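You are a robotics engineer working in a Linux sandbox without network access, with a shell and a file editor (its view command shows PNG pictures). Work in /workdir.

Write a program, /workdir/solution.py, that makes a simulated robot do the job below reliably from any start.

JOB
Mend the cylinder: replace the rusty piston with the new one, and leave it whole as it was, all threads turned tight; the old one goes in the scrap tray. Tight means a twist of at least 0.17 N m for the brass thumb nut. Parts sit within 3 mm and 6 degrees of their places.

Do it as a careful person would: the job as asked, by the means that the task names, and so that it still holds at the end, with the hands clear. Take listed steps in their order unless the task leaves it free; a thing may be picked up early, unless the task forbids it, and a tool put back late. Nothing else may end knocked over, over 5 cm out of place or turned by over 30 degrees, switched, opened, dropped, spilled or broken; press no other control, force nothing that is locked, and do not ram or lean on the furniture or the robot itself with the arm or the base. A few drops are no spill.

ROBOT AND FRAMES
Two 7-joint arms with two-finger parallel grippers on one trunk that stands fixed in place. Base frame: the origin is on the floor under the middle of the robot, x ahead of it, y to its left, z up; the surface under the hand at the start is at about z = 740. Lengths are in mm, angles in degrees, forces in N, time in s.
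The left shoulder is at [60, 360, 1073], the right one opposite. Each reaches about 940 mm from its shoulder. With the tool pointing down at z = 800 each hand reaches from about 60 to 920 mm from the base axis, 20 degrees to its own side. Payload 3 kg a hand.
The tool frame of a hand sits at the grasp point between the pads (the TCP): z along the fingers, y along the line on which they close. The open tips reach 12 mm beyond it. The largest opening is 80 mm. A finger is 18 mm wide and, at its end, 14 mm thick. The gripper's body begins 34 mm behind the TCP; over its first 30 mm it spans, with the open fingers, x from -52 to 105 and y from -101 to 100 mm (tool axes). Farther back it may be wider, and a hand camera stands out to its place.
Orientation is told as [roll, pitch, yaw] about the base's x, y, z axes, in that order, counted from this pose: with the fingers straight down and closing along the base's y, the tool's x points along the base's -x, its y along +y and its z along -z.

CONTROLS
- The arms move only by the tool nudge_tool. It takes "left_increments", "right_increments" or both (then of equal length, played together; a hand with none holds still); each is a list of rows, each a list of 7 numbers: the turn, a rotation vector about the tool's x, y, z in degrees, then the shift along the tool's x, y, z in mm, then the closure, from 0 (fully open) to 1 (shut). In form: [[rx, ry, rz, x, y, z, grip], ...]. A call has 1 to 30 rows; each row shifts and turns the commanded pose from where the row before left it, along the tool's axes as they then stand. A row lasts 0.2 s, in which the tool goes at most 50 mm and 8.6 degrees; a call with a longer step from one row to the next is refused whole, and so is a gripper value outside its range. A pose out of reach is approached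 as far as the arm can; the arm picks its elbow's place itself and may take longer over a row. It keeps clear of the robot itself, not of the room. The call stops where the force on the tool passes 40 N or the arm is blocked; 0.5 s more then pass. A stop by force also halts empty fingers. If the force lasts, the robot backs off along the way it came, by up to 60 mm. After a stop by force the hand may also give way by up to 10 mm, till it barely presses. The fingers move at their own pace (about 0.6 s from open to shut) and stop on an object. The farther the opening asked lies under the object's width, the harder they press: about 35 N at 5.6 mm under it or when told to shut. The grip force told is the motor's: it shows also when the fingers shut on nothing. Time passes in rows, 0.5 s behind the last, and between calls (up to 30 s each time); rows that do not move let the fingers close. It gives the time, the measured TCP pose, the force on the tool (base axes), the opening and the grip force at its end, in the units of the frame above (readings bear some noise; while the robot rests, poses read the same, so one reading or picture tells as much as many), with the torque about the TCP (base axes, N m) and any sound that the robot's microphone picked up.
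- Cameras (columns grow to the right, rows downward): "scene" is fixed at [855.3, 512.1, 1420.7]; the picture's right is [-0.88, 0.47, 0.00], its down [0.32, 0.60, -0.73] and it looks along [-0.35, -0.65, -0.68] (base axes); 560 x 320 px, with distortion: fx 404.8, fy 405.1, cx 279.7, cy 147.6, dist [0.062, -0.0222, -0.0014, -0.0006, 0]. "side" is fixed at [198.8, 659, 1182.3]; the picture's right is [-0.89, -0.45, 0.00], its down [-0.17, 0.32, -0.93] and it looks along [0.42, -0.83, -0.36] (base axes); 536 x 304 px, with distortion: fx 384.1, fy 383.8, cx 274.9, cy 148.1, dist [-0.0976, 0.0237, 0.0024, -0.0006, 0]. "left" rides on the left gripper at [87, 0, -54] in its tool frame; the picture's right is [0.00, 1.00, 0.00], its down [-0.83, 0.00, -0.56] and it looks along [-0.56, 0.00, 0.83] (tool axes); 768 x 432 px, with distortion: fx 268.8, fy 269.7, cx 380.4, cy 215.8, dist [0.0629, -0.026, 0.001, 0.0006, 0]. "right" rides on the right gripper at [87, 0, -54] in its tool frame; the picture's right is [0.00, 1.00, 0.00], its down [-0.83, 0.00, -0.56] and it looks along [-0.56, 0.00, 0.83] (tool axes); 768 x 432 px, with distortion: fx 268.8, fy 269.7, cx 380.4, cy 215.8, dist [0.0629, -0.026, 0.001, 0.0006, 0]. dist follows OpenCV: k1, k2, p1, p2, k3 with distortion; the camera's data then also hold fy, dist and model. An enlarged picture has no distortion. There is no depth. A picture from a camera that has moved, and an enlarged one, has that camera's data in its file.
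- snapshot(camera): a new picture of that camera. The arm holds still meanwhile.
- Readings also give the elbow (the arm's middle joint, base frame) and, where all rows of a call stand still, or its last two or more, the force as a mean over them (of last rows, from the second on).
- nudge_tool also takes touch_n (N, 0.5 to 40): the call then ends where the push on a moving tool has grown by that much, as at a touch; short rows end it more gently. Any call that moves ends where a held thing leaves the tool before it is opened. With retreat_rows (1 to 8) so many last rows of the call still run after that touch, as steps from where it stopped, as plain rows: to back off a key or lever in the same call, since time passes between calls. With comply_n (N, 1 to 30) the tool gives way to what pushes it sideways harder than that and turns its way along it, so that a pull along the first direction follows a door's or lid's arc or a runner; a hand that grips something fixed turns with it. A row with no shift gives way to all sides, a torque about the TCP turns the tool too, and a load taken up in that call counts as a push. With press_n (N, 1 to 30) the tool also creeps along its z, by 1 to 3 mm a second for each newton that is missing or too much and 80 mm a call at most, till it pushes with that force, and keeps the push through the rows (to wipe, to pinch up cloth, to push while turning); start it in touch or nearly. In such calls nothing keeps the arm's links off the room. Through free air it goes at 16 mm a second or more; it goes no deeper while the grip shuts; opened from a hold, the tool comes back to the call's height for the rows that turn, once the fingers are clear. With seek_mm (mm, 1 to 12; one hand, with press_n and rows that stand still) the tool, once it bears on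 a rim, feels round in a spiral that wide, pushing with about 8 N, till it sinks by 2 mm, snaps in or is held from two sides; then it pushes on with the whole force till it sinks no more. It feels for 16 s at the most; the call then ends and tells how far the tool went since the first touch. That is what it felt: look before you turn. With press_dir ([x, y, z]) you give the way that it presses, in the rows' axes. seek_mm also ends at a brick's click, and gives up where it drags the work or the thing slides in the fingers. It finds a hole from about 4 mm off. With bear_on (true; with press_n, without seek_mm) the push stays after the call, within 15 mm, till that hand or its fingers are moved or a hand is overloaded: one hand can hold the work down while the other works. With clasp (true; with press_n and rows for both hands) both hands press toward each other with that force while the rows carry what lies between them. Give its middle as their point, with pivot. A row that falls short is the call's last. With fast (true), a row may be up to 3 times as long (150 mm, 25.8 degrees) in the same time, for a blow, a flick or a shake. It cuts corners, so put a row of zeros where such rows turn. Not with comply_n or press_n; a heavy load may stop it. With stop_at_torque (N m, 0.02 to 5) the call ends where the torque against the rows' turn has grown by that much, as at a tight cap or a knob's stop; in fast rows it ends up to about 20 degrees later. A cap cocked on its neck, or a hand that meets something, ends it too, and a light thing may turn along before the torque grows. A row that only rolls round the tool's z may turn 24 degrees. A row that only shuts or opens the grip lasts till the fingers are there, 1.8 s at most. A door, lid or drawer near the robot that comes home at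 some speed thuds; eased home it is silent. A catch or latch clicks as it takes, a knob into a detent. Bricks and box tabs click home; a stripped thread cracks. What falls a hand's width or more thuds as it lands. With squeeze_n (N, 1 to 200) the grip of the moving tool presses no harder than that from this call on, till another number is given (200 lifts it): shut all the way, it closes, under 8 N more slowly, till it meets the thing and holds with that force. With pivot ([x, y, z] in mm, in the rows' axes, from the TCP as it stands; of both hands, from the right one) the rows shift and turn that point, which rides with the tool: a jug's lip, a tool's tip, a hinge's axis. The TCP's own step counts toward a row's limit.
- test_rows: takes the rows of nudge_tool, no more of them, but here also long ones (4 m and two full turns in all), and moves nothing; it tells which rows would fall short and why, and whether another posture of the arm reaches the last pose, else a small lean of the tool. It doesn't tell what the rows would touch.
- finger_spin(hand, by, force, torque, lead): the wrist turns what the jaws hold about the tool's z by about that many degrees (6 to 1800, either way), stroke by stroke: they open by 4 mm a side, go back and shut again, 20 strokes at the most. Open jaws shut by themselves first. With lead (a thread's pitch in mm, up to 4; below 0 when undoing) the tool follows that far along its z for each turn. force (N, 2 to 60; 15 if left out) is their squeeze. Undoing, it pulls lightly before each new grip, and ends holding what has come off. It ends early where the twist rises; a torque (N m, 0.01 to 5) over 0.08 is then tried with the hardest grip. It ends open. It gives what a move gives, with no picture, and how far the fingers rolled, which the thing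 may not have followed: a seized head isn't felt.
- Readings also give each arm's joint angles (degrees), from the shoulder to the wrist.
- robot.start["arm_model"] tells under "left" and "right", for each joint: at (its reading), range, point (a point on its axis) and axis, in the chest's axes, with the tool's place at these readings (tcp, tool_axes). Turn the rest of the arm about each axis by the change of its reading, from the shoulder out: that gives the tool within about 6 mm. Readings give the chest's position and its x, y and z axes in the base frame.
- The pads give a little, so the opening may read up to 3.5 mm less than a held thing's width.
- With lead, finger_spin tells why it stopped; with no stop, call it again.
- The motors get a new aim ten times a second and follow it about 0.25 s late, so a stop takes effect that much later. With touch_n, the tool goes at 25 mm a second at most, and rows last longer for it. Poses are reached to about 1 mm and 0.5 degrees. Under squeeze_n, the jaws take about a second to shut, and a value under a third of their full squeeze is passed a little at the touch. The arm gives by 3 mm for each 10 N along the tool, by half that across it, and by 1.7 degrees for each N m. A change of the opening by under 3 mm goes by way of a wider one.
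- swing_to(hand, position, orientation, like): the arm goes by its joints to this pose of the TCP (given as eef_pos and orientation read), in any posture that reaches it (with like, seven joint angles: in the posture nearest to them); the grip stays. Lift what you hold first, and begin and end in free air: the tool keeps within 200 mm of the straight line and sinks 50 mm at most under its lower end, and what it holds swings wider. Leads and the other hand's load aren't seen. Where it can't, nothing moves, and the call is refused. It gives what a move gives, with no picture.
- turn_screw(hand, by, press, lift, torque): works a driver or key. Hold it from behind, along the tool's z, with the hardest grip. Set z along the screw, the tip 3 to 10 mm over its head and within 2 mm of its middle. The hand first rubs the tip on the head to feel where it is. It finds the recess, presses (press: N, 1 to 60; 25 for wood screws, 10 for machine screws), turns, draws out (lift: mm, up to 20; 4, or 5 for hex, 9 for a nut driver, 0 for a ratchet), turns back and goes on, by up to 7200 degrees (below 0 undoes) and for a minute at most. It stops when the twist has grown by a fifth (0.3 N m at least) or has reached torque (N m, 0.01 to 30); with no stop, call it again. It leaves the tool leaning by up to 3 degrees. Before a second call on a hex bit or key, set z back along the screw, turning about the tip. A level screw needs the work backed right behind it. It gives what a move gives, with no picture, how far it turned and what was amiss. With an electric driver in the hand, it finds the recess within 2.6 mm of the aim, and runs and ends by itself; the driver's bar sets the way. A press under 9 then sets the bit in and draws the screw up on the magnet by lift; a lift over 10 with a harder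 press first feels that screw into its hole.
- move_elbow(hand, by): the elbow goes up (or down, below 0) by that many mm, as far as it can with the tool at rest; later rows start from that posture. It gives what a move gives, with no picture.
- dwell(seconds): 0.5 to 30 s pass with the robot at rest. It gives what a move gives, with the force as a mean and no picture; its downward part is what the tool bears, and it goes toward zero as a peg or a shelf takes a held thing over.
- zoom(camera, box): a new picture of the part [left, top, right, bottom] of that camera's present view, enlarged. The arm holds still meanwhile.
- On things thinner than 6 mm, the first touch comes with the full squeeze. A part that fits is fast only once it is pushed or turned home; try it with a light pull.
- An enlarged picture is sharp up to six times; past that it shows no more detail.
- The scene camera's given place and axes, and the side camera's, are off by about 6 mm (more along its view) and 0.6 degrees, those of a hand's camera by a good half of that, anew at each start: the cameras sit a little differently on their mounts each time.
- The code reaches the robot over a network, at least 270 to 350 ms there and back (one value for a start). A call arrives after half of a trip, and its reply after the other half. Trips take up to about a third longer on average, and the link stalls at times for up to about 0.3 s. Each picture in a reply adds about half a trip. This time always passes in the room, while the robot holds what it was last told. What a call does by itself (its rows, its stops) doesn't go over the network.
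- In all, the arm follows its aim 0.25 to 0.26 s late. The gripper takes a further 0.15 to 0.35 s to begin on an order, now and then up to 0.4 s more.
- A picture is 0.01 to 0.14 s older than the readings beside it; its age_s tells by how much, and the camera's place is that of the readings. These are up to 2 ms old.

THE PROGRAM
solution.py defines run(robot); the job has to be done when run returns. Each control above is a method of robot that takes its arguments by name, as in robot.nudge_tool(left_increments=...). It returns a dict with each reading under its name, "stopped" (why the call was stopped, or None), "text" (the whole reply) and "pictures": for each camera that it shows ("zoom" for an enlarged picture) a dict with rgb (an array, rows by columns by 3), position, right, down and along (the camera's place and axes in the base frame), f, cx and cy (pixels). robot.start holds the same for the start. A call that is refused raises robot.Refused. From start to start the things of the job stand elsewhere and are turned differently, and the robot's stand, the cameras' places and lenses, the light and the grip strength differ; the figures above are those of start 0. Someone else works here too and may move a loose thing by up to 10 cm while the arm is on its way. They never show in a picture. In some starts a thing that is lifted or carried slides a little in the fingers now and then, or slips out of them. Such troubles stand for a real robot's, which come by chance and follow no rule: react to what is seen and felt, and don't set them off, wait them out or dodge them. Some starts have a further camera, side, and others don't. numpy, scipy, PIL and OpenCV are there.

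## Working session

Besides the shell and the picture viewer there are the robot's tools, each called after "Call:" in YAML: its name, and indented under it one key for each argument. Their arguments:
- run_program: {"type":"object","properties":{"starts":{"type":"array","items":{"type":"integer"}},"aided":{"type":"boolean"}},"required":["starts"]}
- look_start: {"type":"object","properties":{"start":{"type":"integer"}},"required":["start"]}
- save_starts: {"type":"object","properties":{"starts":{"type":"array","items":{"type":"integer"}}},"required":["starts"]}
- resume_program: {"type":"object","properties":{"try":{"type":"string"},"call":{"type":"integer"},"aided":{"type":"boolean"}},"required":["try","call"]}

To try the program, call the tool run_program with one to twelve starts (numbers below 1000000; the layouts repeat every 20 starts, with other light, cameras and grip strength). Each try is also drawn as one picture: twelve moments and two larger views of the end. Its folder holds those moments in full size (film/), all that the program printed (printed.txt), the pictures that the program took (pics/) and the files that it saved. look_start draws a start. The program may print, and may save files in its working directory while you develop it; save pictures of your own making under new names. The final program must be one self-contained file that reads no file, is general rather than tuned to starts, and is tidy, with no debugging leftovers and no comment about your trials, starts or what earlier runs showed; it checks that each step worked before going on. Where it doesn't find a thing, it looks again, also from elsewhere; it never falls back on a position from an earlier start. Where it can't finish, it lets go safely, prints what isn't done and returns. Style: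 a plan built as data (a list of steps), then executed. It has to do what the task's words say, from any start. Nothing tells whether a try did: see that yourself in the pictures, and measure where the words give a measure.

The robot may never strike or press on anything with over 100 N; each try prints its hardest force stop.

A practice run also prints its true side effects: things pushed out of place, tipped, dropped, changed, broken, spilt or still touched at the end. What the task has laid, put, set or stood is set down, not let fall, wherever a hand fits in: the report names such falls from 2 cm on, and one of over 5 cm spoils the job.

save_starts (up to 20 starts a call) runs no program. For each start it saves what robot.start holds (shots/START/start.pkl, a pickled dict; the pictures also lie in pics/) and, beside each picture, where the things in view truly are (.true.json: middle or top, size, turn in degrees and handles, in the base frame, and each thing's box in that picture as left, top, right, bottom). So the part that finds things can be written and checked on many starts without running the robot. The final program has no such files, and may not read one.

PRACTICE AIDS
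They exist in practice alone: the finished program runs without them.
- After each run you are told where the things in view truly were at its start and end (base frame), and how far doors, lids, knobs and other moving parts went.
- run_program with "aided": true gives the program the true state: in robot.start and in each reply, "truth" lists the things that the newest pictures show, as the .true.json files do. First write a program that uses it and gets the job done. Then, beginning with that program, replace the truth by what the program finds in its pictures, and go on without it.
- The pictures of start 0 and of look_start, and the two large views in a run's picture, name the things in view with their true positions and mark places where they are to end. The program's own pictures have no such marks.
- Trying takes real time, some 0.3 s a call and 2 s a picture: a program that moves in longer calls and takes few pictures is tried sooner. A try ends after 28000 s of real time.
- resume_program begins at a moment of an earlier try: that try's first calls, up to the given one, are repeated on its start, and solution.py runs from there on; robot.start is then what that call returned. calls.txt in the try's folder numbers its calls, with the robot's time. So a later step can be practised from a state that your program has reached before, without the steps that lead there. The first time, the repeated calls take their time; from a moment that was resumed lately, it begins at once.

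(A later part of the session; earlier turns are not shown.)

```bash
cd /workdir && cat src/p3.py src/p4.py
```

```text
# ---------------------------------------------------------------- an arm

FINGER_LENGTH, BODY_BEHIND = 12.0, 34.0     # from the TCP
HAND_RADIUS = 146.0                         # swept by the gripper's body as it rolls
WRIST_BEHIND, WRIST_ASIDE, WRIST_REACH = 207.0, 88.0, 700.0
ROLL_MIDDLE, ROLL_STROKE = -45.0, 288.0     # of the last joint
OVER_THINGS = 1010.0


def hand_boxes(opening, closing_to=None):
    """Body, camera and fingers as boxes in the tool's frame, by their lowest and highest corners."""
    inner = (closing_to or opening) / 2
    boxes = [[(-52, -101, -150), (40, 101, -BODY_BEHIND)], [(40, -32, -120), (105, 32, -BODY_BEHIND)]]
    for half, thick, back, front in ((9.5, 15, -12, FINGER_LENGTH), (14, 32, -BODY_BEHIND, -12)):
        boxes += [[(-half, inner, back), (half, opening / 2 + thick, front)],
                  [(-half, -opening / 2 - thick, back), (half, -inner, front)]]
    return np.array(boxes)


def corners_of(boxes):
    return np.array([list(product(*box.T)) for box in boxes])


def gap_to(boxes, points):
    """The smallest gap between boxes and points."""
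    points = points[:, None]
    return np.maximum(boxes[:, 0] - points, points - boxes[:, 1]).max(2).min()


class Arm:
    """One arm with its gripper and hand camera."""

    def __init__(self, robot, name):
        self.robot, self.name = robot, name
        self.side = 1 if name == "right" else -1
        start = robot.start
        self.shoulder = np.add(start["chest position"], start["arm_model"][name]["point"][1])
        self.rest = tool_pose((350, -480 * self.side, 1100), 0)
        self.read(start)
        self.closure = 1 - min(self.opening, 80.0) / 80
        picture = start["pictures"][name]
        self.lens, self.gains = Lens(picture), white_balance(picture, np.ones(3))
        self.mounts = [inverse(self.pose) @ camera_pose(picture)]
        self.correction = np.eye(4)     # of the camera's given pose
        self.load = None

    def read(self, reply):
        def reading(key):
            return reply[f"{self.name}_{key}"]
        self.pose = frame(reading("eef_pos"))
        self.pose[:3, :3] = Rotation.from_euler("xyz", reading("orientation"), degrees=True).as_matrix()
        self.pose = self.pose @ FINGERS_DOWN
        self.force = np.array(reply.get(f"{self.name}_mean force", reading("ft_force")))
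        self.twist = -self.pose[:3, 2] @ reading("wrist_torque")    # against a clockwise roll
        self.opening = reading("opening")
        self.roll = reading("joint angles")[6]

    @property
    def mount(self):
        """The camera's given pose in the tool's frame, averaged over all looks."""
        return np.mean(self.mounts, axis=0)

    def look(self, points=None, margin=10.0):
        """A view through the hand camera, enlarged round these points if any are given."""
        if points is None:
            picture = self.robot.snapshot(camera=self.name)["pictures"][self.name]
            self.gains = white_balance(picture, self.gains)
        else:
            local = apply(inverse(self.pose @ self.mount @ self.correction), points)
            pixels = self.lens.pixels(local)
            border = margin * self.lens.focal[0] / max(local[:, 2].min(), 50.0)
            low = np.clip(pixels.min(0) - border, 0, self.lens.size - 40)
            high = np.clip(pixels.max(0) + border, low + 38, self.lens.size - 1)
            picture = self.robot.zoom(camera=self.name, box=[int(v) for v in (*low, *high)])["pictures"]["zoom"]
        view = View(picture, self.gains, self.correction)
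        self.mounts.append(inverse(self.pose) @ view.given)
        self.pose[:3, 3] = apply(view.given, inverse(self.mount)[:3, 3])
        return view

    # ---- reach

    def bearing(self, point):
        return np.degrees(np.arctan2(point[1] - self.shoulder[1], point[0] - self.shoulder[0]))

    def middle_yaw(self, tool):
        """The yaw at which the last joint is in the middle of its range, for a tool at this place and lean."""
        bearing = self.bearing(tool[:3, 3] - WRIST_BEHIND * tool[:3, 2])
        forearm = (np.cos(np.radians(bearing)), np.sin(np.radians(bearing)), -0.6)
        x, y = np.cross(forearm, tool[:3, 2]) @ tool[:3, :2]
        return nearest_angle(tool_yaw(tool) + np.degrees(np.arctan2(x, y)), bearing) - self.side * ROLL_MIDDLE

    def yaw(self):
        """The tool's yaw, counted on through whole turns as the last joint has it."""
        return nearest_angle(tool_yaw(self.pose), self.middle_yaw(self.pose) - self.side * (self.roll - ROLL_MIDDLE))

    def roll_room(self, way):
        """How far the tool can still roll clockwise (way 1) or the other way (-1)."""
        return ROLL_STROKE / 2 + way * (self.yaw() - self.middle_yaw(self.pose))

    def overreach(self, tool):
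        """By how many mm a pose lies beyond comfortable reach."""
        x, y, z = (self.shoulder - tool[:3, 3]) @ tool[:3, :3]
        return np.hypot(z + WRIST_BEHIND, np.hypot(x, y) - WRIST_ASIDE) - WRIST_REACH

    def strain(self, tool, wound=False):
        """How ill a pose suits the arm; `wound` asks for room to roll clockwise."""
        roll, overreach = nearest_angle(tool_yaw(tool) - self.middle_yaw(tool), 0), self.overreach(tool)
        if overreach > 0 or abs(roll) > ROLL_STROKE / 2 + 6 - 0.6 * lean_of(tool):
            return np.inf
        return abs(roll - (ROLL_STROKE / 2 if wound else self.side * ROLL_MIDDLE)) / 120 + max(0, overreach + 50) / 40

    # ---- moving

    def row(self, turn=(0, 0, 0), shift=(0, 0, 0)):
        return [*map(float, turn), *map(float, shift), float(self.closure)]

    def jaw_rows(self, opening):
        self.closure = 1 - opening / 80
        return [self.row()]

    def roll_rows(self, angle, step=24.0):
        count = int(np.ceil(abs(angle) / step))
        return [self.row(turn=(0, 0, angle / count)) for _ in range(count)]

    def rows_through(self, targets, step):
        """Rows for straight moves from pose to pose; a wide turn goes the way that the last joint allows."""
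        poses, first = [self.pose], self.yaw()
        for target in targets:
            here = poses[-1]
            last = nearest_angle(tool_yaw(target), first)
            if abs(last - first) > 5:
                last = nearest_angle(last, self.middle_yaw(target))
            lean = frame(turn=(0, 0, -first)) @ here
            change = turn_of(inverse(lean) @ frame(turn=(0, 0, -last)) @ target)
            angle = abs(last - first) + np.linalg.norm(change)
            count = max(1, int(np.ceil(max(apart(here, target) / step, angle / 8))))
            for share in np.arange(1, count + 1) / count:
                pose = frame(turn=(0, 0, first + share * (last - first))) @ lean @ frame(turn=share * change)
                pose[:3, 3] = here[:3, 3] + share * (target[:3, 3] - here[:3, 3])
                poses.append(pose)
            poses += poses[-1:] * (target is not targets[-1])
            first = last
        steps = [inverse(a) @ b for a, b in zip(poses, poses[1:])]
        return [self.row(turn_of(s), s[:3, 3]) for s in steps]

    def play(self, rows, **options):
        """Run rows; gives the reason if they were stopped. Notices a lost load."""
        stopped = None
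        for first in range(0, len(rows), 30):
            reply = self.robot.nudge_tool(**{f"{self.name}_increments": rows[first:first + 30]}, **options)
            self.read(reply)
            stopped = reply["stopped"]
            if self.load:
                self.load.thing.pose = self.pose @ self.load.grip
                if self.opening < self.load.hold.width - 4 or "left the tool" in (stopped or ""):
                    self.lose_load()
            if stopped:
                break
        return stopped

    def lose_load(self):
        lost, self.load = self.load.thing, None
        lost.sure = False
        raise Setback(f"the {lost.name} slipped out of the fingers")

    def set_jaws(self, opening, **options):
        self.play(self.jaw_rows(opening), **options)

    def move(self, *targets, step=35.0):
        """Move through free air."""
        stopped = self.play(self.rows_through(targets, step))
        if stopped or apart(self.pose, targets[-1]) > 12 or turned(self.pose, targets[-1]) > 8:
            raise Setback(f"the {self.name} arm did not get where it was going")

    def creep(self, target, force=6.0, step=5.0):
        """Move slowly until something is touched; gives whether it was."""
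        return bool(self.play(self.rows_through([target], step), touch_n=force))

    def approach(self, target):
        """Creep to a pose where nothing should be in the way, and take out most of the error that is left."""
        for share in (1.0, 0.7, 0.7):
            error = target[:3, 3] - self.pose[:3, 3]
            if np.linalg.norm(error * (1, 1, 0.6)) < 1.0 and turned(self.pose, target) < 1.0:
                break
            if self.creep(frame((share - 1) * error) @ target):
                if apart(self.pose, target) > 3:
                    raise Setback(f"something is in the way of the {self.name} hand")
                break

    def rise(self, height):
        if self.pose[2, 3] < height - 3:
            self.move(raised(self.pose, height - self.pose[2, 3]), step=20.0)

    def go_to_rest(self):
        if apart(self.pose, self.rest) > 20:
            self.move(raised(self.pose, max(0, OVER_THINGS - self.pose[2, 3])), self.rest)


# ---------------------------------------------------------------- the bench

CELL = 4.0
GRID_X, GRID_Y = np.arange(200, 1050, CELL), np.arange(-750, 750, CELL)
GRID = np.stack(np.meshgrid(GRID_X, GRID_Y, [MAT_LEVEL], indexing="ij"), axis=-1)[:, :, 0]


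def columns(points):
    """Points with more below them, down to the table: what a hand meets on its way down."""
    return np.concatenate([points[points[:, 2] - drop > TABLE_LEVEL] - (0, 0, drop) for drop in range(0, 140, 20)])


class Bench:
    """What is known of the things on the table."""

    def __init__(self):
        self.nuts = [Thing(name, NUT, frame((side * STUD_OFFSET, 0, NUT_SEAT)), STUD_TOP - NUT_SEAT, True)
                     for name, side in (("first nut", -1), ("second nut", 1))]
        self.cover = Thing("cover", COVER, frame((0, 0, COVER_SEAT)), ROD_TOP - COVER_SEAT, True)
        self.tray = Thing("scrap tray", TRAY)
        self.things = {thing.name: thing for thing in (
            *self.nuts, self.cover, self.tray,
            Thing("rusty piston", RUSTY_PISTON, frame((0, 0, PISTON_SEAT)), BARREL_TOP - PISTON_SEAT, True),
            Thing("new piston", NEW_PISTON, frame((0, 0, PISTON_SEAT)), BARREL_TOP - PISTON_SEAT))}
        self.cylinder = None
        self.mat_seen = np.zeros(GRID.shape[:2], np.uint8)
        self.mat, self.mat_half = None, None    # its x points away from the robot

    def pose_of(self, thing):
        return raised(self.cylinder @ thing.seat, thing.proud) if thing.fitted else thing.pose

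    def others(self, thing):
        """The other things whose places are known, with their poses."""
        return [(other, self.pose_of(other)) for other in self.things.values()
                if other is not thing and self.pose_of(other) is not None]

    def look_alikes(self, thing):
        """The outlines of the other things of the same colour, a little widened."""
        return [apply(pose, 1.12 * (other.kind.hull - other.kind.middle) + other.kind.middle)
                for other, pose in self.others(thing)
                if other.kind.colour == thing.kind.colour and (other.fitted or other.sure)]

    def patch_of(self, view, thing, pose, within):
        return view.patch_of(thing.kind, pose, within, self.look_alikes(thing))

    def beyond_mat(self, points):
        return (abs(apply(inverse(self.mat), points)[..., :2]) - self.mat_half).max(-1)

    def in_tray(self, point, margin=0.0):
        return bool(np.all(abs(apply(inverse(self.tray.pose), point)[:2]) < TRAY_HALF - margin))

    # ---- taking in views

    def take_in(self, view):
        """Bring everything up to date from a wide view; gives the loose things that it shows."""
        self.note_mat(view)
        self.note_cylinder(view, 4.0)
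        if self.mat is None or self.cylinder is None:
            return []
        return [thing for thing in self.things.values() if not thing.fitted and self.note_thing(view, thing)]

    def note_mat(self, view):
        bare = view.sample(view.mask("mat"), GRID, 0.0) > 0.5
        self.mat_seen |= cv2.morphologyEx(bare.astype(np.uint8), cv2.MORPH_OPEN, np.ones((7, 7), np.uint8))
        count, labels, stats, _ = cv2.connectedComponentsWithStats(self.mat_seen)
        pieces = [i for i in range(1, count) if stats[i, cv2.CC_STAT_AREA] * CELL ** 2 > 10000]
        if pieces:
            points = GRID[np.isin(labels, pieces)][:, :2]
            middle, _, angle = cv2.minAreaRect(points.astype(np.float32))
            self.mat = upright((*middle, MAT_LEVEL), nearest_angle(angle, 0, 90))
            self.mat_half = abs((points - middle) @ self.mat[:2, :2]).max(0)

    def note_cylinder(self, view, tolerance):
        """Check the cylinder's place by its base plate and follow it if it has moved; gives whether it was seen."""
        def fit(guess):
            cover = guess @ self.cover.seat if self.cover.fitted else self.cover.pose
            return fit_plate(view, BASE_PLATE, guess, apply(cover, COVER.skin))

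        pose = None if self.cylinder is None else fit(self.cylinder)
        if pose is None:
            pose, score = search_plate(view, BASE_PLATE, MAT_LEVEL, GRID_X, GRID_Y)
            pose = fit(pose) if score > 0.5 else None
        if pose is None:
            return False
        if self.cylinder is None:
            self.cylinder = pose
        before = self.cylinder
        yaw = nearest_angle(yaw_of(pose), yaw_of(before), 180)
        moved = max(apart(upright(pose[:3, 3], yaw) @ nut.seat, before @ nut.seat) for nut in self.nuts)
        share = 0.0 if moved < tolerance else 0.5 if moved < 3 else 1.0
        self.cylinder = upright(before[:3, 3] + share * (pose - before)[:3, 3],
                                yaw_of(before) + share * (yaw - yaw_of(before)))
        return True

    def note_thing(self, view, thing):
        """Follow a loose thing to the nearest patch that could be it; gives whether there is one."""
        kind, before = thing.kind, thing.pose
        if before is not None and self.patch_of(view, thing, before, 8.0):
            return True
        found = [(pose, patch) for pose, patch in view.sightings(kind, self.look_alikes(thing))
                 if self.beyond_mat(pose[:3, 3]) < 70]
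        if kind is TRAY:
            fits = [fit_outline(kind, [(view, patch)], pose @ upright((0, 0, 0), yaw), (50, 50, 0, 0, 0, 90), 1.0)
                    for pose, patch in found for yaw in (0, 60, 120)]
            poses = [pose for pose, miss in sorted(fits, key=lambda fit: fit[1]) if miss < 8]
        elif before is None:
            poses = sorted((pose for pose, _ in found), key=lambda pose: self.beyond_mat(pose[:3, 3]))
        else:
            poses = [upright(pose[:3, 3], yaw_of(before)) for pose, _ in found if apart(pose, before) < 130]
            poses.sort(key=lambda pose: apart(pose, before))
        if poses:
            thing.pose, thing.sure = poses[0], kind is TRAY
        return bool(poses)

    def candidates(self, thing, views):
        """Points where the last view and an earlier one agree on a patch that could be the thing; likeliest first."""
        kind, points = thing.kind, []
        *earlier, last = [[(view, patch) for patch in view.patches(kind.colour, view.at_height((0, 0), MAT_LEVEL),
                                                                   self.look_alikes(thing))] for view in views]
        for pair in product(sum(earlier, []), last):
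            if apart(pair[0][0].pose, pair[1][0].pose) > 50:
                point = crossing(pair)
                matches = [view.match(patch, kind, frame(point - kind.middle)) for view, patch in pair]
                beyond = self.beyond_mat(point)
                if (all(distance < 3 + kind.middle[2] / 4 and 0.2 < share < 2.5 for distance, share in matches)
                        and beyond < 200 and TABLE_LEVEL - 10 < point[2] < MAT_LEVEL + (170 if beyond < 0 else 45)):
                    points.append(point)
        if thing.pose is None:
            return sorted(points, key=self.beyond_mat)
        return sorted(points, key=lambda point: np.linalg.norm((point - thing.pose[:3, 3])[:2]))

    def settle(self, thing, pose):
        """Record a measured pose, made exact where the thing stands level or sits on the cylinder."""
        offset = (inverse(self.cylinder @ thing.seat) @ pose)[:3, 3]
        thing.pose, thing.sure = pose, True
        if tilt_of(pose) < 10 and np.hypot(*offset[:2]) < 4 and offset[2] < thing.entry:
            thing.fitted, thing.proud = True, max(offset[2], 0.0)
        elif tilt_of(pose) < 5:
            levels = (TABLE_LEVEL, MAT_LEVEL + TRAY_FLOOR * self.in_tray(pose[:3, 3]), MAT_LEVEL + BASE_PLATE[2])
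            level = next((level for level in levels if abs(level - pose[2, 3]) < 1.7), pose[2, 3])
            thing.pose = upright((*pose[:2, 3], level), yaw_of(pose))

    def stands_on_mat(self, thing):
        return not thing.fitted and thing.sure and tilt_of(thing.pose) < 0.1 and abs(thing.pose[2, 3] - MAT_LEVEL) < 0.1

    # ---- room for the hand

    def before_leaflet(self, points):
        """How far points are, along the table, from where the leaflet may lean."""
        local = apply(inverse(self.mat), points)
        return self.mat_half[0] + LEAFLET_GAP + (points[..., 2] - TABLE_LEVEL) * np.tan(LEAFLET_SLOPE) - local[..., 0]

    def free_height(self, pose, depth):
        """The height from which a hand that hangs this deep under its TCP can go and turn anywhere near a place."""
        over_cylinder = MAT_LEVEL + ROD_TOP + 18 + depth
        gap = self.before_leaflet(np.array([*pose[:2, 3], over_cylinder + BODY_BEHIND])) - HAND_RADIUS - 10
        return over_cylinder + np.clip(-gap / np.tan(LEAFLET_SLOPE), 0, max(0, LEAFLET_TOP - over_cylinder - 15))

    def obstacles(self, but):
        """Points on the cylinder and on all things but one."""
        return np.concatenate([apply(self.cylinder, CYLINDER_SKIN),
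                               *(apply(pose, other.kind.skin) for other, pose in self.others(but))])

    def clearance(self, tool, load, obstacles):
        """The gap between the open hand and the obstacles or the leaflet; 0 if it would meet the table or its load."""
        boxes, skin = hand_boxes(load.hold.opening), apply(tool @ load.grip, load.thing.kind.skin)
        corners = apply(tool, corners_of(boxes))
        levels = np.where(self.beyond_mat(corners).min(1) < 6, MAT_LEVEL, TABLE_LEVEL)
        if (corners[..., 2].min(1) - levels).min() < 2 or gap_to(boxes, apply(inverse(tool), columns(skin))) < 2:
            return 0.0
        leaflet_back = max(0.0, -self.before_leaflet(skin).min() - LEAFLET_GAP)     # where the thing itself shows room
        return min(gap_to(boxes, apply(inverse(tool), obstacles)), self.before_leaflet(corners).min() + leaflet_back)

    def parking(self, thing, arms):
        """Poses on bare mat for a thing: roomy, near the cylinder and in reach of both arms if that can be."""
        radius = np.hypot(*thing.kind.skin[:, :2].T).max()
        spots = GRID[::5, ::5].reshape(-1, 3)
        room = np.minimum(CELL * cv2.distanceTransform(self.mat_seen, cv2.DIST_L2, 5)[::5, ::5].ravel(),
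                          KDTree(self.obstacles(thing)[:, :2]).query(spots[:, :2])[0])
        spots, room = spots[room > radius + 8], room[room > radius + 8]
        far = np.max([np.linalg.norm((spots - arm.shoulder)[:, :2], axis=1) for arm in arms], axis=0)
        score = (abs(np.linalg.norm(spots - self.cylinder[:3, 3], axis=1) - 180)
                 + 3 * np.maximum(0, radius + 45 - room) + 0.7 * np.maximum(0, far - 740))
        return [upright(spot) for spot in spots[np.argsort(score)[:40]]]


# ---------------------------------------------------------------- choosing hand, grip and place

HOVER = 55.0        # over a thing, for a last look at it
MOST_LEAN = 48.0
MEETING = (480.0, 0.0, 1050.0)     # the hands meet at this height, over bare mat near this point


def cheapest(options, work_out, enough):
    """The best (cost, result) from (cost, option) pairs, where work_out(option) gives a further cost and a result.

    The search ends once `enough` options have proved possible.
    """
    best = (np.inf, None)
    for cost, option in sorted(options, key=lambda pair: pair[0]):
        if cost >= best[0] or enough == 0:
            break
        more, result = work_out(option)
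        enough -= bool(np.isfinite(more))
        if cost + more < best[0]:
            best = (cost + more, result)
    return best


def ways_to_hold(thing, holds, leans, exact=False):
    """(cost, load) pairs, with the earlier holds the cheaper."""
    return [(0.5 * rank, Load(thing, hold, hold.grip(yaw, lean), exact))
            for (rank, hold), lean, yaw in product(enumerate(holds), leans, (0,) if thing.kind.is_round else (0, 180))]


class Planner:
    """Works out, for the bench as it is now, how a thing gets to a place."""

    def __init__(self, bench, arms, thing, tried):
        self.bench, self.arms, self.thing = bench, arms, thing
        self.tried = tried      # (arm, tool pose) pairs that did not work out
        self.obstacles = columns(bench.obstacles(thing))
        self.spots = bench.parking(thing, arms)
        self.takings = {}       # for each arm, the (cost, load) pairs with which it could take the thing over

    def goals(self, place):
        if place == "cylinder":
            return [self.bench.cylinder @ self.thing.seat]
        if place == "tray":
            floor = raised(self.bench.tray.pose, TRAY_FLOOR)
            return [floor] + [floor @ frame((-45 * side, 0, 19.5), (0, 90 * side, 0)) for side in (1, -1)]
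        return self.spots

    def best_tool(self, arm, load, poses, any_turn, wound=False):
        """The cost of the best tool pose that has the load at one of these poses, and that tool pose."""
        def crowding(tool):
            room = self.bench.clearance(tool, load, self.obstacles) if arm.overreach(raised(tool, 2 * HOVER)) < 0 else 0
            again = sum(other is arm and apart(tool, pose) < 15 and turned(tool, pose) < 25 for other, pose in self.tried)
            return max(0, 25 - room) / 12 + 1.5 * again if room > 1 else np.inf, tool

        grips = [turn @ inverse(load.grip) for turn in (TURNS if any_turn else TURNS[:1])]
        tools = [(rank, pose @ grip) for (rank, pose), grip in product(enumerate(poses), grips)]
        return cheapest([(0.05 * rank + lean_of(tool) / 10 + arm.strain(tool, wound), tool)
                         for rank, tool in tools if lean_of(tool) < MOST_LEAN], crowding, 30)

    def delivery(self, arm, load, place):
        """The cost of bringing a load to a place, and the tool's pose there."""
        kind = self.thing.kind
        if place == "other hand":
            return self.meeting(arm, load)
        if place == "cylinder" and not load.exact:
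            return np.inf, None
        return self.best_tool(arm, load, self.goals(place), kind.is_round or place == "mat",
                              wound=kind is NUT and place == "cylinder")

    def meeting(self, giver, load):
        """The cost of passing a load on so that it can be stood on the mat; both tool poses and the new load."""
        kind, options = self.thing.kind, []
        taker = next(arm for arm in self.arms if arm is not giver)
        skin = np.concatenate([lattice(*box, 14.0) for box in hand_boxes(load.hold.opening, load.hold.width)])
        spot = raised(min(self.spots, key=lambda spot: apart(spot, frame(MEETING))), MEETING[2] - MAT_LEVEL)
        if taker not in self.takings:
            self.takings[taker] = [(cost + self.delivery(taker, taken, "mat")[0], taken)
                                   for cost, taken in ways_to_hold(self.thing, kind.holds, kind.leans)]
        for (cost, taken), turn in product(self.takings[taker], TURNS if kind.is_round else TURNS[:1]):
            across = load.grip @ turn @ inverse(taken.grip)     # the taker's tool in the giver's frame
            if cost < np.inf and tilt_of(across) > 60:
                tools = spot @ frame(turn=(giver.side * tilt_of(across) / 2, 0, 0)) @ TURNS @ FINGERS_DOWN
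                skews = np.linalg.norm(tools[:, :3, :3] @ across[:3, 2] - tools[:, :3, 2] * (1, -1, 1), axis=1)
                options += [(cost + 3 * skew + giver.strain(tool) + taker.strain(tool @ across), (tool, tool @ across, taken))
                            for tool, skew in zip(tools, skews) if skew < 0.25]

        def crowding(option):
            tool, other, taken = option
            points = apply(inverse(other) @ tool, skin)
            room = min(gap_to(hand_boxes(taken.hold.opening, taken.hold.width), points + (0, 0, back))
                       for back in (0, 20, 40))
            return max(0, 20 - room) / 6 if room > 2 else np.inf, option
        return cheapest(options, crowding, 30)

    def pick(self, place, at_work):
        """The arm, load and tool pose with which the thing is best started on its way to a place, or None."""
        thing, kind, pose = self.thing, self.thing.kind, self.bench.pose_of(self.thing)
        plain = ways_to_hold(thing, kind.holds[:1], kind.leans, exact=True) if tilt_of(pose) < 0.1 else []
        if thing.fitted and kind is NUT:
            pose = raised(pose, THREAD_LENGTH - thing.proud)
        loose = [] if thing.fitted else ways_to_hold(thing, kind.holds, range(-180, 180, 10))
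        for ways, to in ((plain, place), (plain, "mat"), (loose, place), (loose, "mat"), (loose, "other hand")):
            options = []
            for arm, (cost, load) in product(self.arms, ways):
                taking, tool = self.best_tool(arm, load, [pose], kind.is_round)
                options.append((cost + taking + (arm is not at_work), (arm, load, tool)))
            _, choice = cheapest(options, lambda option: (self.delivery(*option[:2], to)[0], option), 10)
            if choice:
                return choice
        return None
```

```bash
cd /workdir && head -330 src/p5.py
```

```text
# ---------------------------------------------------------------- the work

LOOKOUTS = ((420, 0, 1100), (420, 260, 1080), (420, -260, 1080), (560, 120, 1030), (560, -140, 1030), (300, 0, 1100))
CALIBRATION_VIEWS = ((0, 1000, 0), (0, 940, 110), (-65, 915, 0), (65, 915, 0), (0, 940, -110))  # turn, height, aside
TURNING_SQUEEZE, FULL_SQUEEZE = 25.0, 200.0
SNUG_TWIST, TIGHT_TWIST = 0.15, 0.27
OVER_BUSH = MAT_LEVEL + 115.5   # the lowest TCP at which fingers that turn a nut pass over the cover's bush
SHORT_OF_SEAT = 50.0            # by this angle a nut is left until its fellow is down too
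MOST_STROKES = 16


class Job:
    """The skills. Each starts from whatever state things are in, so it can be tried again."""

    def __init__(self, robot):
        self.arms = [Arm(robot, name) for name in ("left", "right")]
        self.arm = None     # the one at work; the other rests out of its way
        self.bench = Bench()
        self.tried = []     # the arms and tool poses that the present step has tried

    @property
    def load(self):
        return self.arm.load if self.arm else None

    def planner(self, thing):
        return Planner(self.bench, self.arms, thing, self.tried)

    # ---- getting about

    def use(self, arm):
        for other in self.arms:
            if other is not arm:
                other.go_to_rest()
        self.arm = arm

    def use_nearest(self, point):
        """Keep the arm at work if it has a load or reaches a point with ease, else take the nearer one."""
        tool = tool_pose(point, 0)
        if not self.load and (self.arm is None or self.arm.overreach(tool) > -30):
            self.use(min(self.arms, key=lambda arm: arm.overreach(tool)))

    def free_height(self, tool):
        points = corners_of(hand_boxes(self.arm.opening)).reshape(-1, 3)
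        if self.load:
            points = np.r_[points, apply(self.load.grip, self.load.thing.kind.skin)]
        return self.bench.free_height(tool, -(points @ tool[2, :3]).min())

    def travel(self, target):
        """Go up, across over everything, and down to a pose."""
        ends = (self.arm.pose, target)
        height = max(map(self.free_height, ends))
        self.arm.move(*[raised(pose, height - pose[2, 3]) for pose in ends if pose[2, 3] < height - 2], target)

    def go_to_see(self, point, turn, height, aside=0.0):
        """Go where the camera looks at a point, or as near to there as the arm reaches."""
        arm = self.arm
        tool = tool_pose((0, 0, height), arm.bearing(point) + turn)
        for _ in range(2):
            camera = tool @ arm.mount
            aim = camera[:3, 3] + camera[:3, 2] * (point[2] - camera[2, 3]) / camera[2, 2]
            tool[:2, 3] += (point - aim + aside * tool[:3, 1])[:2]
            tool[2, 3] = max(height, self.free_height(tool))
        while arm.overreach(tool) > 0:
            tool[:2, 3] += 0.01 * (arm.shoulder - tool[:3, 3])[:2]
        self.travel(tool)

    # ---- looking

    def wide_views(self, near=None):
        """Views from one place after another, first round a pose if one is given."""
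        for turn in (-40, 40, 0) if near is not None else ():
            point = np.array([*near[:2, 3], MAT_LEVEL])
            self.use_nearest(point)
            self.go_to_see(point, turn, OVER_THINGS)
            yield self.arm.look()
        for position in LOOKOUTS:
            self.use_nearest(position)
            self.arm.rise(OVER_THINGS)
            self.arm.move(tool_pose(position, 0))
            yield self.arm.look()

    def survey(self):
        """Look round until the cylinder and the tray have been seen."""
        if not any(self.bench.tray in self.bench.take_in(view) for view in self.wide_views()):
            raise Setback("the cylinder and the tray are not both in sight")

    def overview(self):
        """Look over the whole mat; gives the loose things in sight."""
        self.go_to_see(self.bench.cylinder[:3, 3], 0, OVER_THINGS)
        return self.bench.take_in(self.arm.look())

    def find(self, thing):
        """Search for a loose thing and measure how it stands or lies."""
        views, ruled_out = [], []
        for view in self.wide_views(thing.pose):
            views.append(view)
            for point in self.bench.candidates(thing, views):
                if all(np.linalg.norm(point - other) > 20 for other in ruled_out):
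                    pose = self.examine(thing, point)
                    if pose is not None:
                        return self.bench.settle(thing, pose)
                    ruled_out.append(point)
        raise Setback(f"the {thing.name} is nowhere to be seen")

    def examine(self, thing, point):
        """The thing's pose from three close views of a point; None if it is not there."""
        kind, seen = thing.kind, []
        radius = np.linalg.norm(kind.skin - kind.middle, axis=1).max()
        self.use_nearest(point)
        for turn in (-50, 0, 50):
            self.go_to_see(point, turn, point[2] + 120)
            view = self.arm.look(point + lathe((0.8 * radius, 0)), 22.0)
            patch = self.bench.patch_of(view, thing, frame(point - kind.middle), 20.0)
            seen += [(view, patch)] * (patch is not None)
        return measure(kind, seen, thing.pose) if len(seen) >= 2 else None

    def locate(self, thing):
        """From just over a thing's place, make sure that it is there and measure it once more."""
        bench, kind = self.bench, thing.kind
        if thing.fitted:
            return self.locate_cylinder()
        view = self.arm.look(apply(thing.pose, kind.skin if kind is COVER else kind.hull), 18.0)
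        patch = bench.patch_of(view, thing, thing.pose, 12.0)
        pose, miss = (fit_outline(kind, [(view, patch)], thing.pose, (20, 20, 0, 0, 0, 0), axes=np.eye(4))
                      if patch else (None, np.inf))
        if miss > (0.7 if tilt_of(thing.pose) < 0.1 else 1.5):
            thing.sure = False
            raise Setback(f"the {thing.name} is not as it was last seen")
        plate = fit_plate(view, COVER_PLATE, pose) if kind is COVER and bench.stands_on_mat(thing) else None
        thing.pose = pose if plate is None else upright(pose[:3, 3], yaw_of(plate))

    def locate_cylinder(self):
        """Make sure of the cylinder's place by its base plate, or else by the bush of the cover on it."""
        bench, before, cover = self.bench, self.bench.cylinder, self.bench.cover
        view = self.arm.look(apply(before, slab(*BASE_PLATE[:2], (BASE_PLATE[2], ROD_TOP - 30))), 12.0)
        seen = bench.note_cylinder(view, 1.0) or cover.fitted and bench.patch_of(view, cover, bench.pose_of(cover), 2.5)
        if not seen or apart(before, bench.cylinder) > 10:
            raise Setback("the cylinder is not where it was last seen")

    def see_grip(self):
        """The load's pose in the tool's frame, as the camera makes it out."""
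        arm, load, kind = self.arm, self.load, self.load.thing.kind
        view = arm.look(apply(arm.pose @ load.seen, kind.hull), 18.0)
        tool = view.given @ inverse(arm.mount)
        patch = self.bench.patch_of(view, load.thing, tool @ load.seen, 30.0)
        for spread in ((0.5, 0.5, 2, 0, 1.5, 0), (3, 0.5, 10, 0, 20, 0)) if patch else ():
            pose, miss = fit_outline(kind, [(view, patch)], tool @ load.seen, spread, axes=tool)
            if miss < 0.5:
                return inverse(tool) @ pose
        load.exact = False
        raise Setback(f"the {load.thing.name} does not sit in the fingers as it should")

    def check_grip(self):
        """Allow for it if the load has slid in the fingers."""
        load = self.load
        if not load.exact or load.thing.kind is RUSTY_PISTON:
            return
        seen = self.see_grip()
        slide = inverse(load.seen) @ seen
        before, now = (apply(inverse(self.arm.mount) @ grip, load.thing.kind.middle) for grip in (load.seen, seen))
        if np.linalg.norm(np.cross(before, now)) / np.linalg.norm(now) < 0.7 and turned(load.seen, seen) < 3:
            return
        load.exact = apart(load.seen, seen) < 8 and turned(load.seen, seen) < 8
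        load.grip, load.seen = load.grip @ slide, seen
        if not load.exact:
            raise Setback(f"the {load.thing.name} slid in the fingers")

    # ---- handling

    def take(self, thing, place):
        """Get a thing into a hand that can bring it to a place, by way of the mat if need be."""
        for _ in range(3):
            in_sight = self.overview()
            if not self.load:
                if not thing.fitted and not (thing.sure and thing in in_sight):
                    self.find(thing)
                self.pick_up(thing, place)
            planner = self.planner(thing)
            if planner.delivery(self.arm, self.load, place)[1] is not None:
                return
            if planner.delivery(self.arm, self.load, "mat")[1] is None:
                self.hand_over()
            if place == "mat":
                return
            self.set_down("mat")
        raise Setback(f"no hand can bring the {thing.name} to the {place}")

    def reach_for(self, thing, hold, tool):
        """Bring the open jaws round a thing."""
        arm, before = self.arm, self.bench.pose_of(thing)
        self.tried.append((arm, tool))
        if abs(arm.opening - hold.opening) > 1.5:
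            arm.set_jaws(hold.opening)
        self.travel(raised(tool, HOVER))
        self.locate(thing)
        arm.approach(self.bench.pose_of(thing) @ inverse(before) @ tool)

    def pick_up(self, thing, place):
        choice = self.planner(thing).pick(place, self.arm)
        if choice is None:
            thing.sure = False
            raise Setback(f"no hand can get at the {thing.name}")
        arm, load, tool = choice
        self.use(arm)
        self.reach_for(thing, load.hold, tool)
        if thing.fitted and thing.kind is NUT:
            self.unscrew(thing)
        else:
            arm.set_jaws(0, squeeze_n=FULL_SQUEEZE)
            self.check_width(thing, load.hold)
            load.grip[[0, 2], 3] = (inverse(arm.pose) @ self.bench.pose_of(thing))[[0, 2], 3]
        was_fitted = thing.fitted
        arm.load, load.seen = load, load.grip
        thing.pose, thing.fitted, thing.sure = arm.pose @ load.grip, False, True
        if arm.creep(raised(arm.pose, thing.entry + 6 - thing.proud if was_fitted else 6.0), 9.0, 3.0):
            arm.play([arm.row()])
            self.let_go()
            thing.fitted, thing.sure = was_fitted, False
            raise Setback(f"the {thing.name} does not come away")
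        thing.proud = 0.0
        if load.exact and thing.kind is not RUSTY_PISTON:
            load.seen = self.see_grip()

    def check_width(self, thing, hold):
        if abs(self.arm.opening - hold.width) > 2.5:
            thing.sure = False
            raise Setback(f"the fingers missed the {thing.name}")

    def let_go(self):
        load, self.arm.load = self.load, None
        self.arm.set_jaws(load.hold.opening)

    def hand_over(self):
        """Pass the load to the other hand, in a grip with which it can be stood on the mat."""
        giver, load = self.arm, self.load
        _, meeting = self.planner(load.thing).meeting(giver, load)
        if meeting is None:
            raise Setback(f"the hands cannot pass on the {load.thing.name}")
        tool, other, taken = meeting
        taker = next(arm for arm in self.arms if arm is not giver)
        outposts = {arm: frame((0, -60 * arm.side, 0)) @ withdrawn(pose, 170) for arm, pose in ((giver, tool), (taker, other))}
        standing = {arm: tool_pose(pose[:3, 3], tool_yaw(pose)) for arm, pose in outposts.items()}
        self.travel(standing[giver])
        try:
            taker.set_jaws(taken.hold.opening)
            taker.move(standing[taker], outposts[taker])
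            giver.move(outposts[giver], tool)
            other = giver.pose @ inverse(tool) @ other
            taker.move(withdrawn(other, 45))
            taker.approach(other)
            taker.set_jaws(0, squeeze_n=FULL_SQUEEZE)
            if abs(taker.opening - taken.hold.width) > 2.5:
                raise Setback(f"the {taker.name} hand missed the {load.thing.name}")
            self.let_go()
            self.arm, taker.load = taker, taken
        finally:
            for arm in sorted(self.arms, key=lambda arm: arm.load is not None):
                if not arm.load:
                    arm.set_jaws(max(load.hold.opening, taken.hold.opening))
                arm.move(withdrawn(arm.pose, 45), outposts[arm], standing[arm])
            self.use(self.arm)

    def carry(self, place, height):
        """Bring the load's foot to this height over a place; gives the pose that it is to have there."""
        load = self.load
        _, tool = self.planner(load.thing).delivery(self.arm, load, place)
        if tool is None:
            raise Setback(f"the {self.arm.name} hand cannot bring the {load.thing.name} to the {place}")
        self.tried.append((self.arm, tool))
        self.travel(raised(tool, height - apply(tool @ load.grip, load.thing.kind.skin)[:, 2].min()))
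        return tool @ load.grip

    def set_down(self, place):
        """Put the load down on the mat or in the tray."""
        arm, load, thing, bench = self.arm, self.load, self.load.thing, self.bench
        goal = self.carry(place, MAT_LEVEL + HOVER)
        if place == "tray" and not (bench.note_thing(arm.look(), bench.tray)
                                    and bench.in_tray(apply(goal, (0, 0, 45)), 40)):
            raise Setback("the tray is not where it was last seen")
        self.check_grip()
        tool, slack = goal @ inverse(load.grip), 6 if load.exact and place == "mat" else 15
        touched = arm.creep(raised(tool, slack), 4.0, 4.0) or arm.creep(raised(tool, -slack - 3), 3.0, 1.5)
        if not touched or arm.pose[2, 3] - tool[2, 3] > slack:
            load.exact = False
            raise Setback(f"the {thing.name} did not touch down where it should")
        self.let_go()
        if load.exact and place == "mat":
            thing.pose = upright((*thing.pose[:2, 3], MAT_LEVEL), yaw_of(thing.pose))
        thing.sure = load.exact
        arm.rise(arm.pose[2, 3] + HOVER)

    def insert(self):
        """Lower the load into its place on the cylinder; a nut comes to rest on the start of its thread."""
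        arm, load, thing, bench = self.arm, self.load, self.load.thing, self.bench
        seat = inverse(bench.cylinder) @ self.carry("cylinder", MAT_LEVEL + ROD_TOP + 18)
        self.locate_cylinder()
        self.check_grip()
        proud = THREAD_LENGTH if thing.kind is NUT else 0.0
        tool = bench.cylinder @ seat @ inverse(load.grip)
        arm.approach(raised(tool, thing.entry + 4))
        arm.creep(raised(arm.pose, tool[2, 3] + proud - 4 - arm.pose[2, 3]), 5.0, 1.5)
        for _ in range(2):
            if arm.pose[2, 3] > tool[2, 3] + proud + 2.5:
                arm.play([arm.row()] * 3, press_n=8.0, seek_mm=4.0, press_dir=list(-arm.pose[2, :3]))
        if arm.pose[2, 3] > tool[2, 3] + proud + 2.5:
            arm.creep(raised(arm.pose, tool[2, 3] + thing.entry + 10 - arm.pose[2, 3]), 15.0)
            raise Setback(f"the {thing.name} does not go into its place")
        thing.fitted, thing.proud, arm.load = True, proud, None

    # ---- turning a nut

    def over_nut(self, nut, yaw):
        x, y, z = apply(self.bench.pose_of(nut), NUT.hull.max(0) * (0, 0, 1))
        return tool_pose((x, y, max(z, OVER_BUSH)), yaw)

    def wind_up(self, nut, way, sink=0.0):
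        """Open the jaws, roll back for a new stroke and centre on the nut."""
        arm = self.arm
        arm.play([arm.row(shift=(0, 0, sink))] + arm.jaw_rows(NUT.holds[0].opening)
                 + arm.roll_rows(-way * arm.roll_room(-way)))
        arm.approach(self.over_nut(nut, tool_yaw(arm.pose)))

    def turn(self, nut, angle, pace, squeeze, then=(), **options):
        """Grip a nut and turn it clockwise by an angle; gives how far the hand went and whether it was stopped."""
        arm, before = self.arm, self.arm.yaw()
        gripping = arm.jaw_rows(0) if arm.closure < 1 else []
        stopped = arm.play(gripping + arm.roll_rows(angle, pace) + [arm.row(shift=(0, 0, z)) for z in then],
                           squeeze_n=squeeze, **options)
        self.check_width(nut, NUT.holds[0])
        angle = before - arm.yaw()
```

```bash
cd /workdir && tail -n +331 src/p5.py
```

```text
        nut.proud = min(THREAD_LENGTH, nut.proud - THREAD_PITCH * angle / 360)
        return angle, bool(stopped)

    def unscrew(self, nut):
        """Turn a nut back, stroke by stroke, until a light pull shows that it is free."""
        arm, pull = self.arm, 0.0
        for _ in range(MOST_STROKES):
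            self.wind_up(nut, -1, pull)
            angle = arm.roll_room(-1)
            pull = 3.0 if nut.proud + THREAD_PITCH * angle / 360 > THREAD_LENGTH else 0.0
            self.turn(nut, -angle, 24.0, TURNING_SQUEEZE, then=(-pull, 0, 0, 0) if pull else ())
            if pull and arm.force[2] > -2:
                arm.play([arm.row(shift=(0, 0, -1.5))] + [arm.row()] * 3, squeeze_n=FULL_SQUEEZE)
                if arm.force[2] > -2:
                    return
        raise Setback(f"the {nut.name} does not come off")

    def screw_down(self, nut, angle, pace, squeeze):
        """Turn a nut down, stroke by stroke, by an angle or until it is snug; gives how far it went."""
        arm, done, snug = self.arm, 0.0, False
        while not snug and done < angle - 8:
            if arm.roll_room(1) < 30:
                self.wind_up(nut, 1)
            stroke, snug = self.turn(nut, min(angle - done, arm.roll_room(1)), pace, squeeze, stop_at_torque=SNUG_TWIST)
            done += stroke
        return done

    def reach_for_nut(self, nut):
        """Bring the open jaws round a nut on its stud, with room to turn it either way."""
        self.use_nearest(self.bench.pose_of(nut)[:3, 3])
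        self.reach_for(nut, NUT.holds[0], self.over_nut(nut, self.arm.middle_yaw(self.over_nut(nut, 0)) + 60))

    def leave_nut(self, nut):
        """Let go of a nut and look down on it; gives how far over its seat it is."""
        arm, pose = self.arm, self.bench.pose_of(nut)
        arm.set_jaws(NUT.holds[0].opening)
        arm.rise(arm.pose[2, 3] + HOVER)
        view = arm.look(apply(pose, NUT.hull), 14.0)
        patch = self.bench.patch_of(view, nut, pose, 10.0)
        if patch is None:
            raise Setback(f"the {nut.name} does not show on its stud")
        return nut.proud + fit_outline(NUT, [(view, patch)], pose, (0.2, 0.2, 10, 0, 0, 0))[0][2, 3] - pose[2, 3]

    # ---- the steps

    def calibrate(self):
        """Find how the hand cameras really sit, and the cylinder's exact place, from views of the two nuts."""
        bench, seen, miss = self.bench, [], np.inf
        for arm in sorted(self.arms, key=lambda arm: arm is not self.arm):
            self.use(arm)
            for turn, height, aside in CALIBRATION_VIEWS:
                self.go_to_see(apply(bench.cylinder, (0, 0, NUT_SEAT + 10)), turn, height, aside)
                view = arm.look(np.concatenate([apply(bench.pose_of(nut), NUT.hull) for nut in bench.nuts]), 20.0)
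                patches = [(view.patch_of(NUT, bench.pose_of(nut), 18.0), nut) for nut in bench.nuts]
                seen += [(arm.name, view, patch, nut) for patch, nut in patches if patch]
                if len(seen) >= 2:
                    corrections, bench.cylinder, miss = fit_cameras(seen, bench.cylinder)
                    for each in self.arms:
                        each.correction = corrections.get(each.name, np.eye(4))
        if len(seen) < 12 or miss > 0.35:
            for arm in self.arms:
                arm.correction = np.eye(4)
            self.overview()
            raise Setback("the views of the nuts do not agree")

    def find_spare(self, name):
        self.overview()
        self.find(self.bench.things[name])

    def set_aside(self, name):
        thing = self.bench.things[name]
        if not (self.load or thing.fitted or thing.sure):
            self.find(thing)
        if self.load or not self.bench.stands_on_mat(thing):
            self.take(thing, "mat")
            self.set_down("mat")
            self.locate(thing) if thing.sure else self.find(thing)
        if thing.fitted or thing.pose[2, 3] > MAT_LEVEL + 30:
            raise Setback(f"the {name} is not on the mat")

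    def scrap(self, name):
        bench, thing = self.bench, self.bench.things[name]
        if not (self.load or thing.fitted or thing.sure):
            self.find(thing)
        if self.load or not bench.in_tray(bench.pose_of(thing)[:3, 3]) or self.planner(thing).pick("tray", self.arm):
            self.take(thing, "tray")
            self.set_down("tray")
            self.find(thing)
        if thing.fitted or not bench.in_tray(thing.pose[:3, 3]):
            raise Setback(f"the {name} is not in the tray")

    def fit(self, name):
        thing = self.bench.things[name]
        self.take(thing, "cylinder")
        opening = self.load.hold.opening
        self.insert()
        self.arm.set_jaws(opening)
        self.arm.rise(self.free_height(self.arm.pose))

    def screw_on(self, name):
        """Run a nut down to just short of the cover, which one nut alone would tilt."""
        nut = self.bench.things[name]
        self.take(nut, "cylinder")
        self.insert()
        self.screw_down(nut, 360 * THREAD_LENGTH / THREAD_PITCH - SHORT_OF_SEAT, 24.0, TURNING_SQUEEZE)
        proud = self.leave_nut(nut)
        if proud > 1.0:
            nut.proud = proud
            raise Setback(f"the {name} stopped short of the cover")

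    def seat_cover(self):
        """Draw the cover down flat: one nut is eased back until the other meets it after a short turn."""
        first, second = self.bench.nuts
        for _ in range(4):
            self.reach_for_nut(first)
            self.screw_down(first, 720.0, 4.0, FULL_SQUEEZE)
            self.turn(first, -25.0, 8.0, FULL_SQUEEZE)
            self.leave_nut(first)
            self.reach_for_nut(second)
            angle = self.screw_down(second, 720.0, 4.0, FULL_SQUEEZE)
            self.leave_nut(second)
            if angle < 130:
                return
        raise Setback("the cover does not come down flat")

    def tighten(self, name):
        """Turn a nut on in small steps until it bears the full twist."""
        nut, twists = self.bench.things[name], [0.0]
        self.reach_for_nut(nut)
        while np.mean(twists[-2:]) < TIGHT_TWIST and len(twists) < 45:
            self.turn(nut, 2.0, 2.0, FULL_SQUEEZE)
            twists.append(self.arm.twist)
        if abs(self.leave_nut(nut)) > 1.5 or np.mean(twists[-2:]) < TIGHT_TWIST:
            raise Setback(f"the {name} is not tight yet")

    def stand_clear(self):
        self.use(None)

    def recover(self):
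        """After a setback: open fingers that hold nothing loose, and get up out of the way."""
        arm = self.arm
        if arm is None or self.bench.cylinder is None:
            return
        if not arm.load and arm.closure > 0.99:
            arm.set_jaws(min(80.0, arm.opening + 9))
        arm.rise(self.free_height(arm.pose))
        self.use(arm)

    def give_up(self):
        """Put down whatever is held and take the hands away."""
        for action in (self.recover, lambda: self.load and self.set_down("mat"), self.stand_clear):
            try:
                action()
            except Exception as trouble:
                print(f"While stopping: {trouble}")


@dataclass(frozen=True)
class Step:
    words: str
    skill: callable
    subjects: tuple = ()


PLAN = [
    Step("find the cylinder and the tray", Job.survey),
    Step("calibrate the hand cameras", Job.calibrate),
    Step("find the new piston", Job.find_spare, ("new piston",)),
    Step("take off the first nut", Job.set_aside, ("first nut",)),
    Step("take off the second nut", Job.set_aside, ("second nut",)),
    Step("take off the cover", Job.set_aside, ("cover",)),
    Step("put the rusty piston in the tray", Job.scrap, ("rusty piston",)),
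    Step("fit the new piston", Job.fit, ("new piston",)),
    Step("fit the cover", Job.fit, ("cover",)),
    Step("screw on the first nut", Job.screw_on, ("first nut",)),
    Step("screw on the second nut", Job.screw_on, ("second nut",)),
    Step("draw the cover down flat", Job.seat_cover),
    Step("tighten the first nut", Job.tighten, ("first nut",)),
    Step("tighten the second nut", Job.tighten, ("second nut",)),
    Step("take the hands away", Job.stand_clear),
]
ATTEMPTS = 8


def carry_out(job, step, refused):
    """Try a step until it works; gives whether it did."""
    job.tried.clear()
    for attempt in range(ATTEMPTS):
        try:
            if attempt:
                job.recover()
            step.skill(job, *step.subjects)
            return True
        except (Setback, refused) as setback:
            print(f"Setback while trying to {step.words}: {setback}.")
    return False


def run(robot):
    job = Job(robot)
    for index, step in enumerate(PLAN):
        if not carry_out(job, step, robot.Refused):
            job.give_up()
            print("Not done: " + "; ".join(later.words for later in PLAN[index:]) + ".")
            return
    print("The cylinder is mended.")
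```

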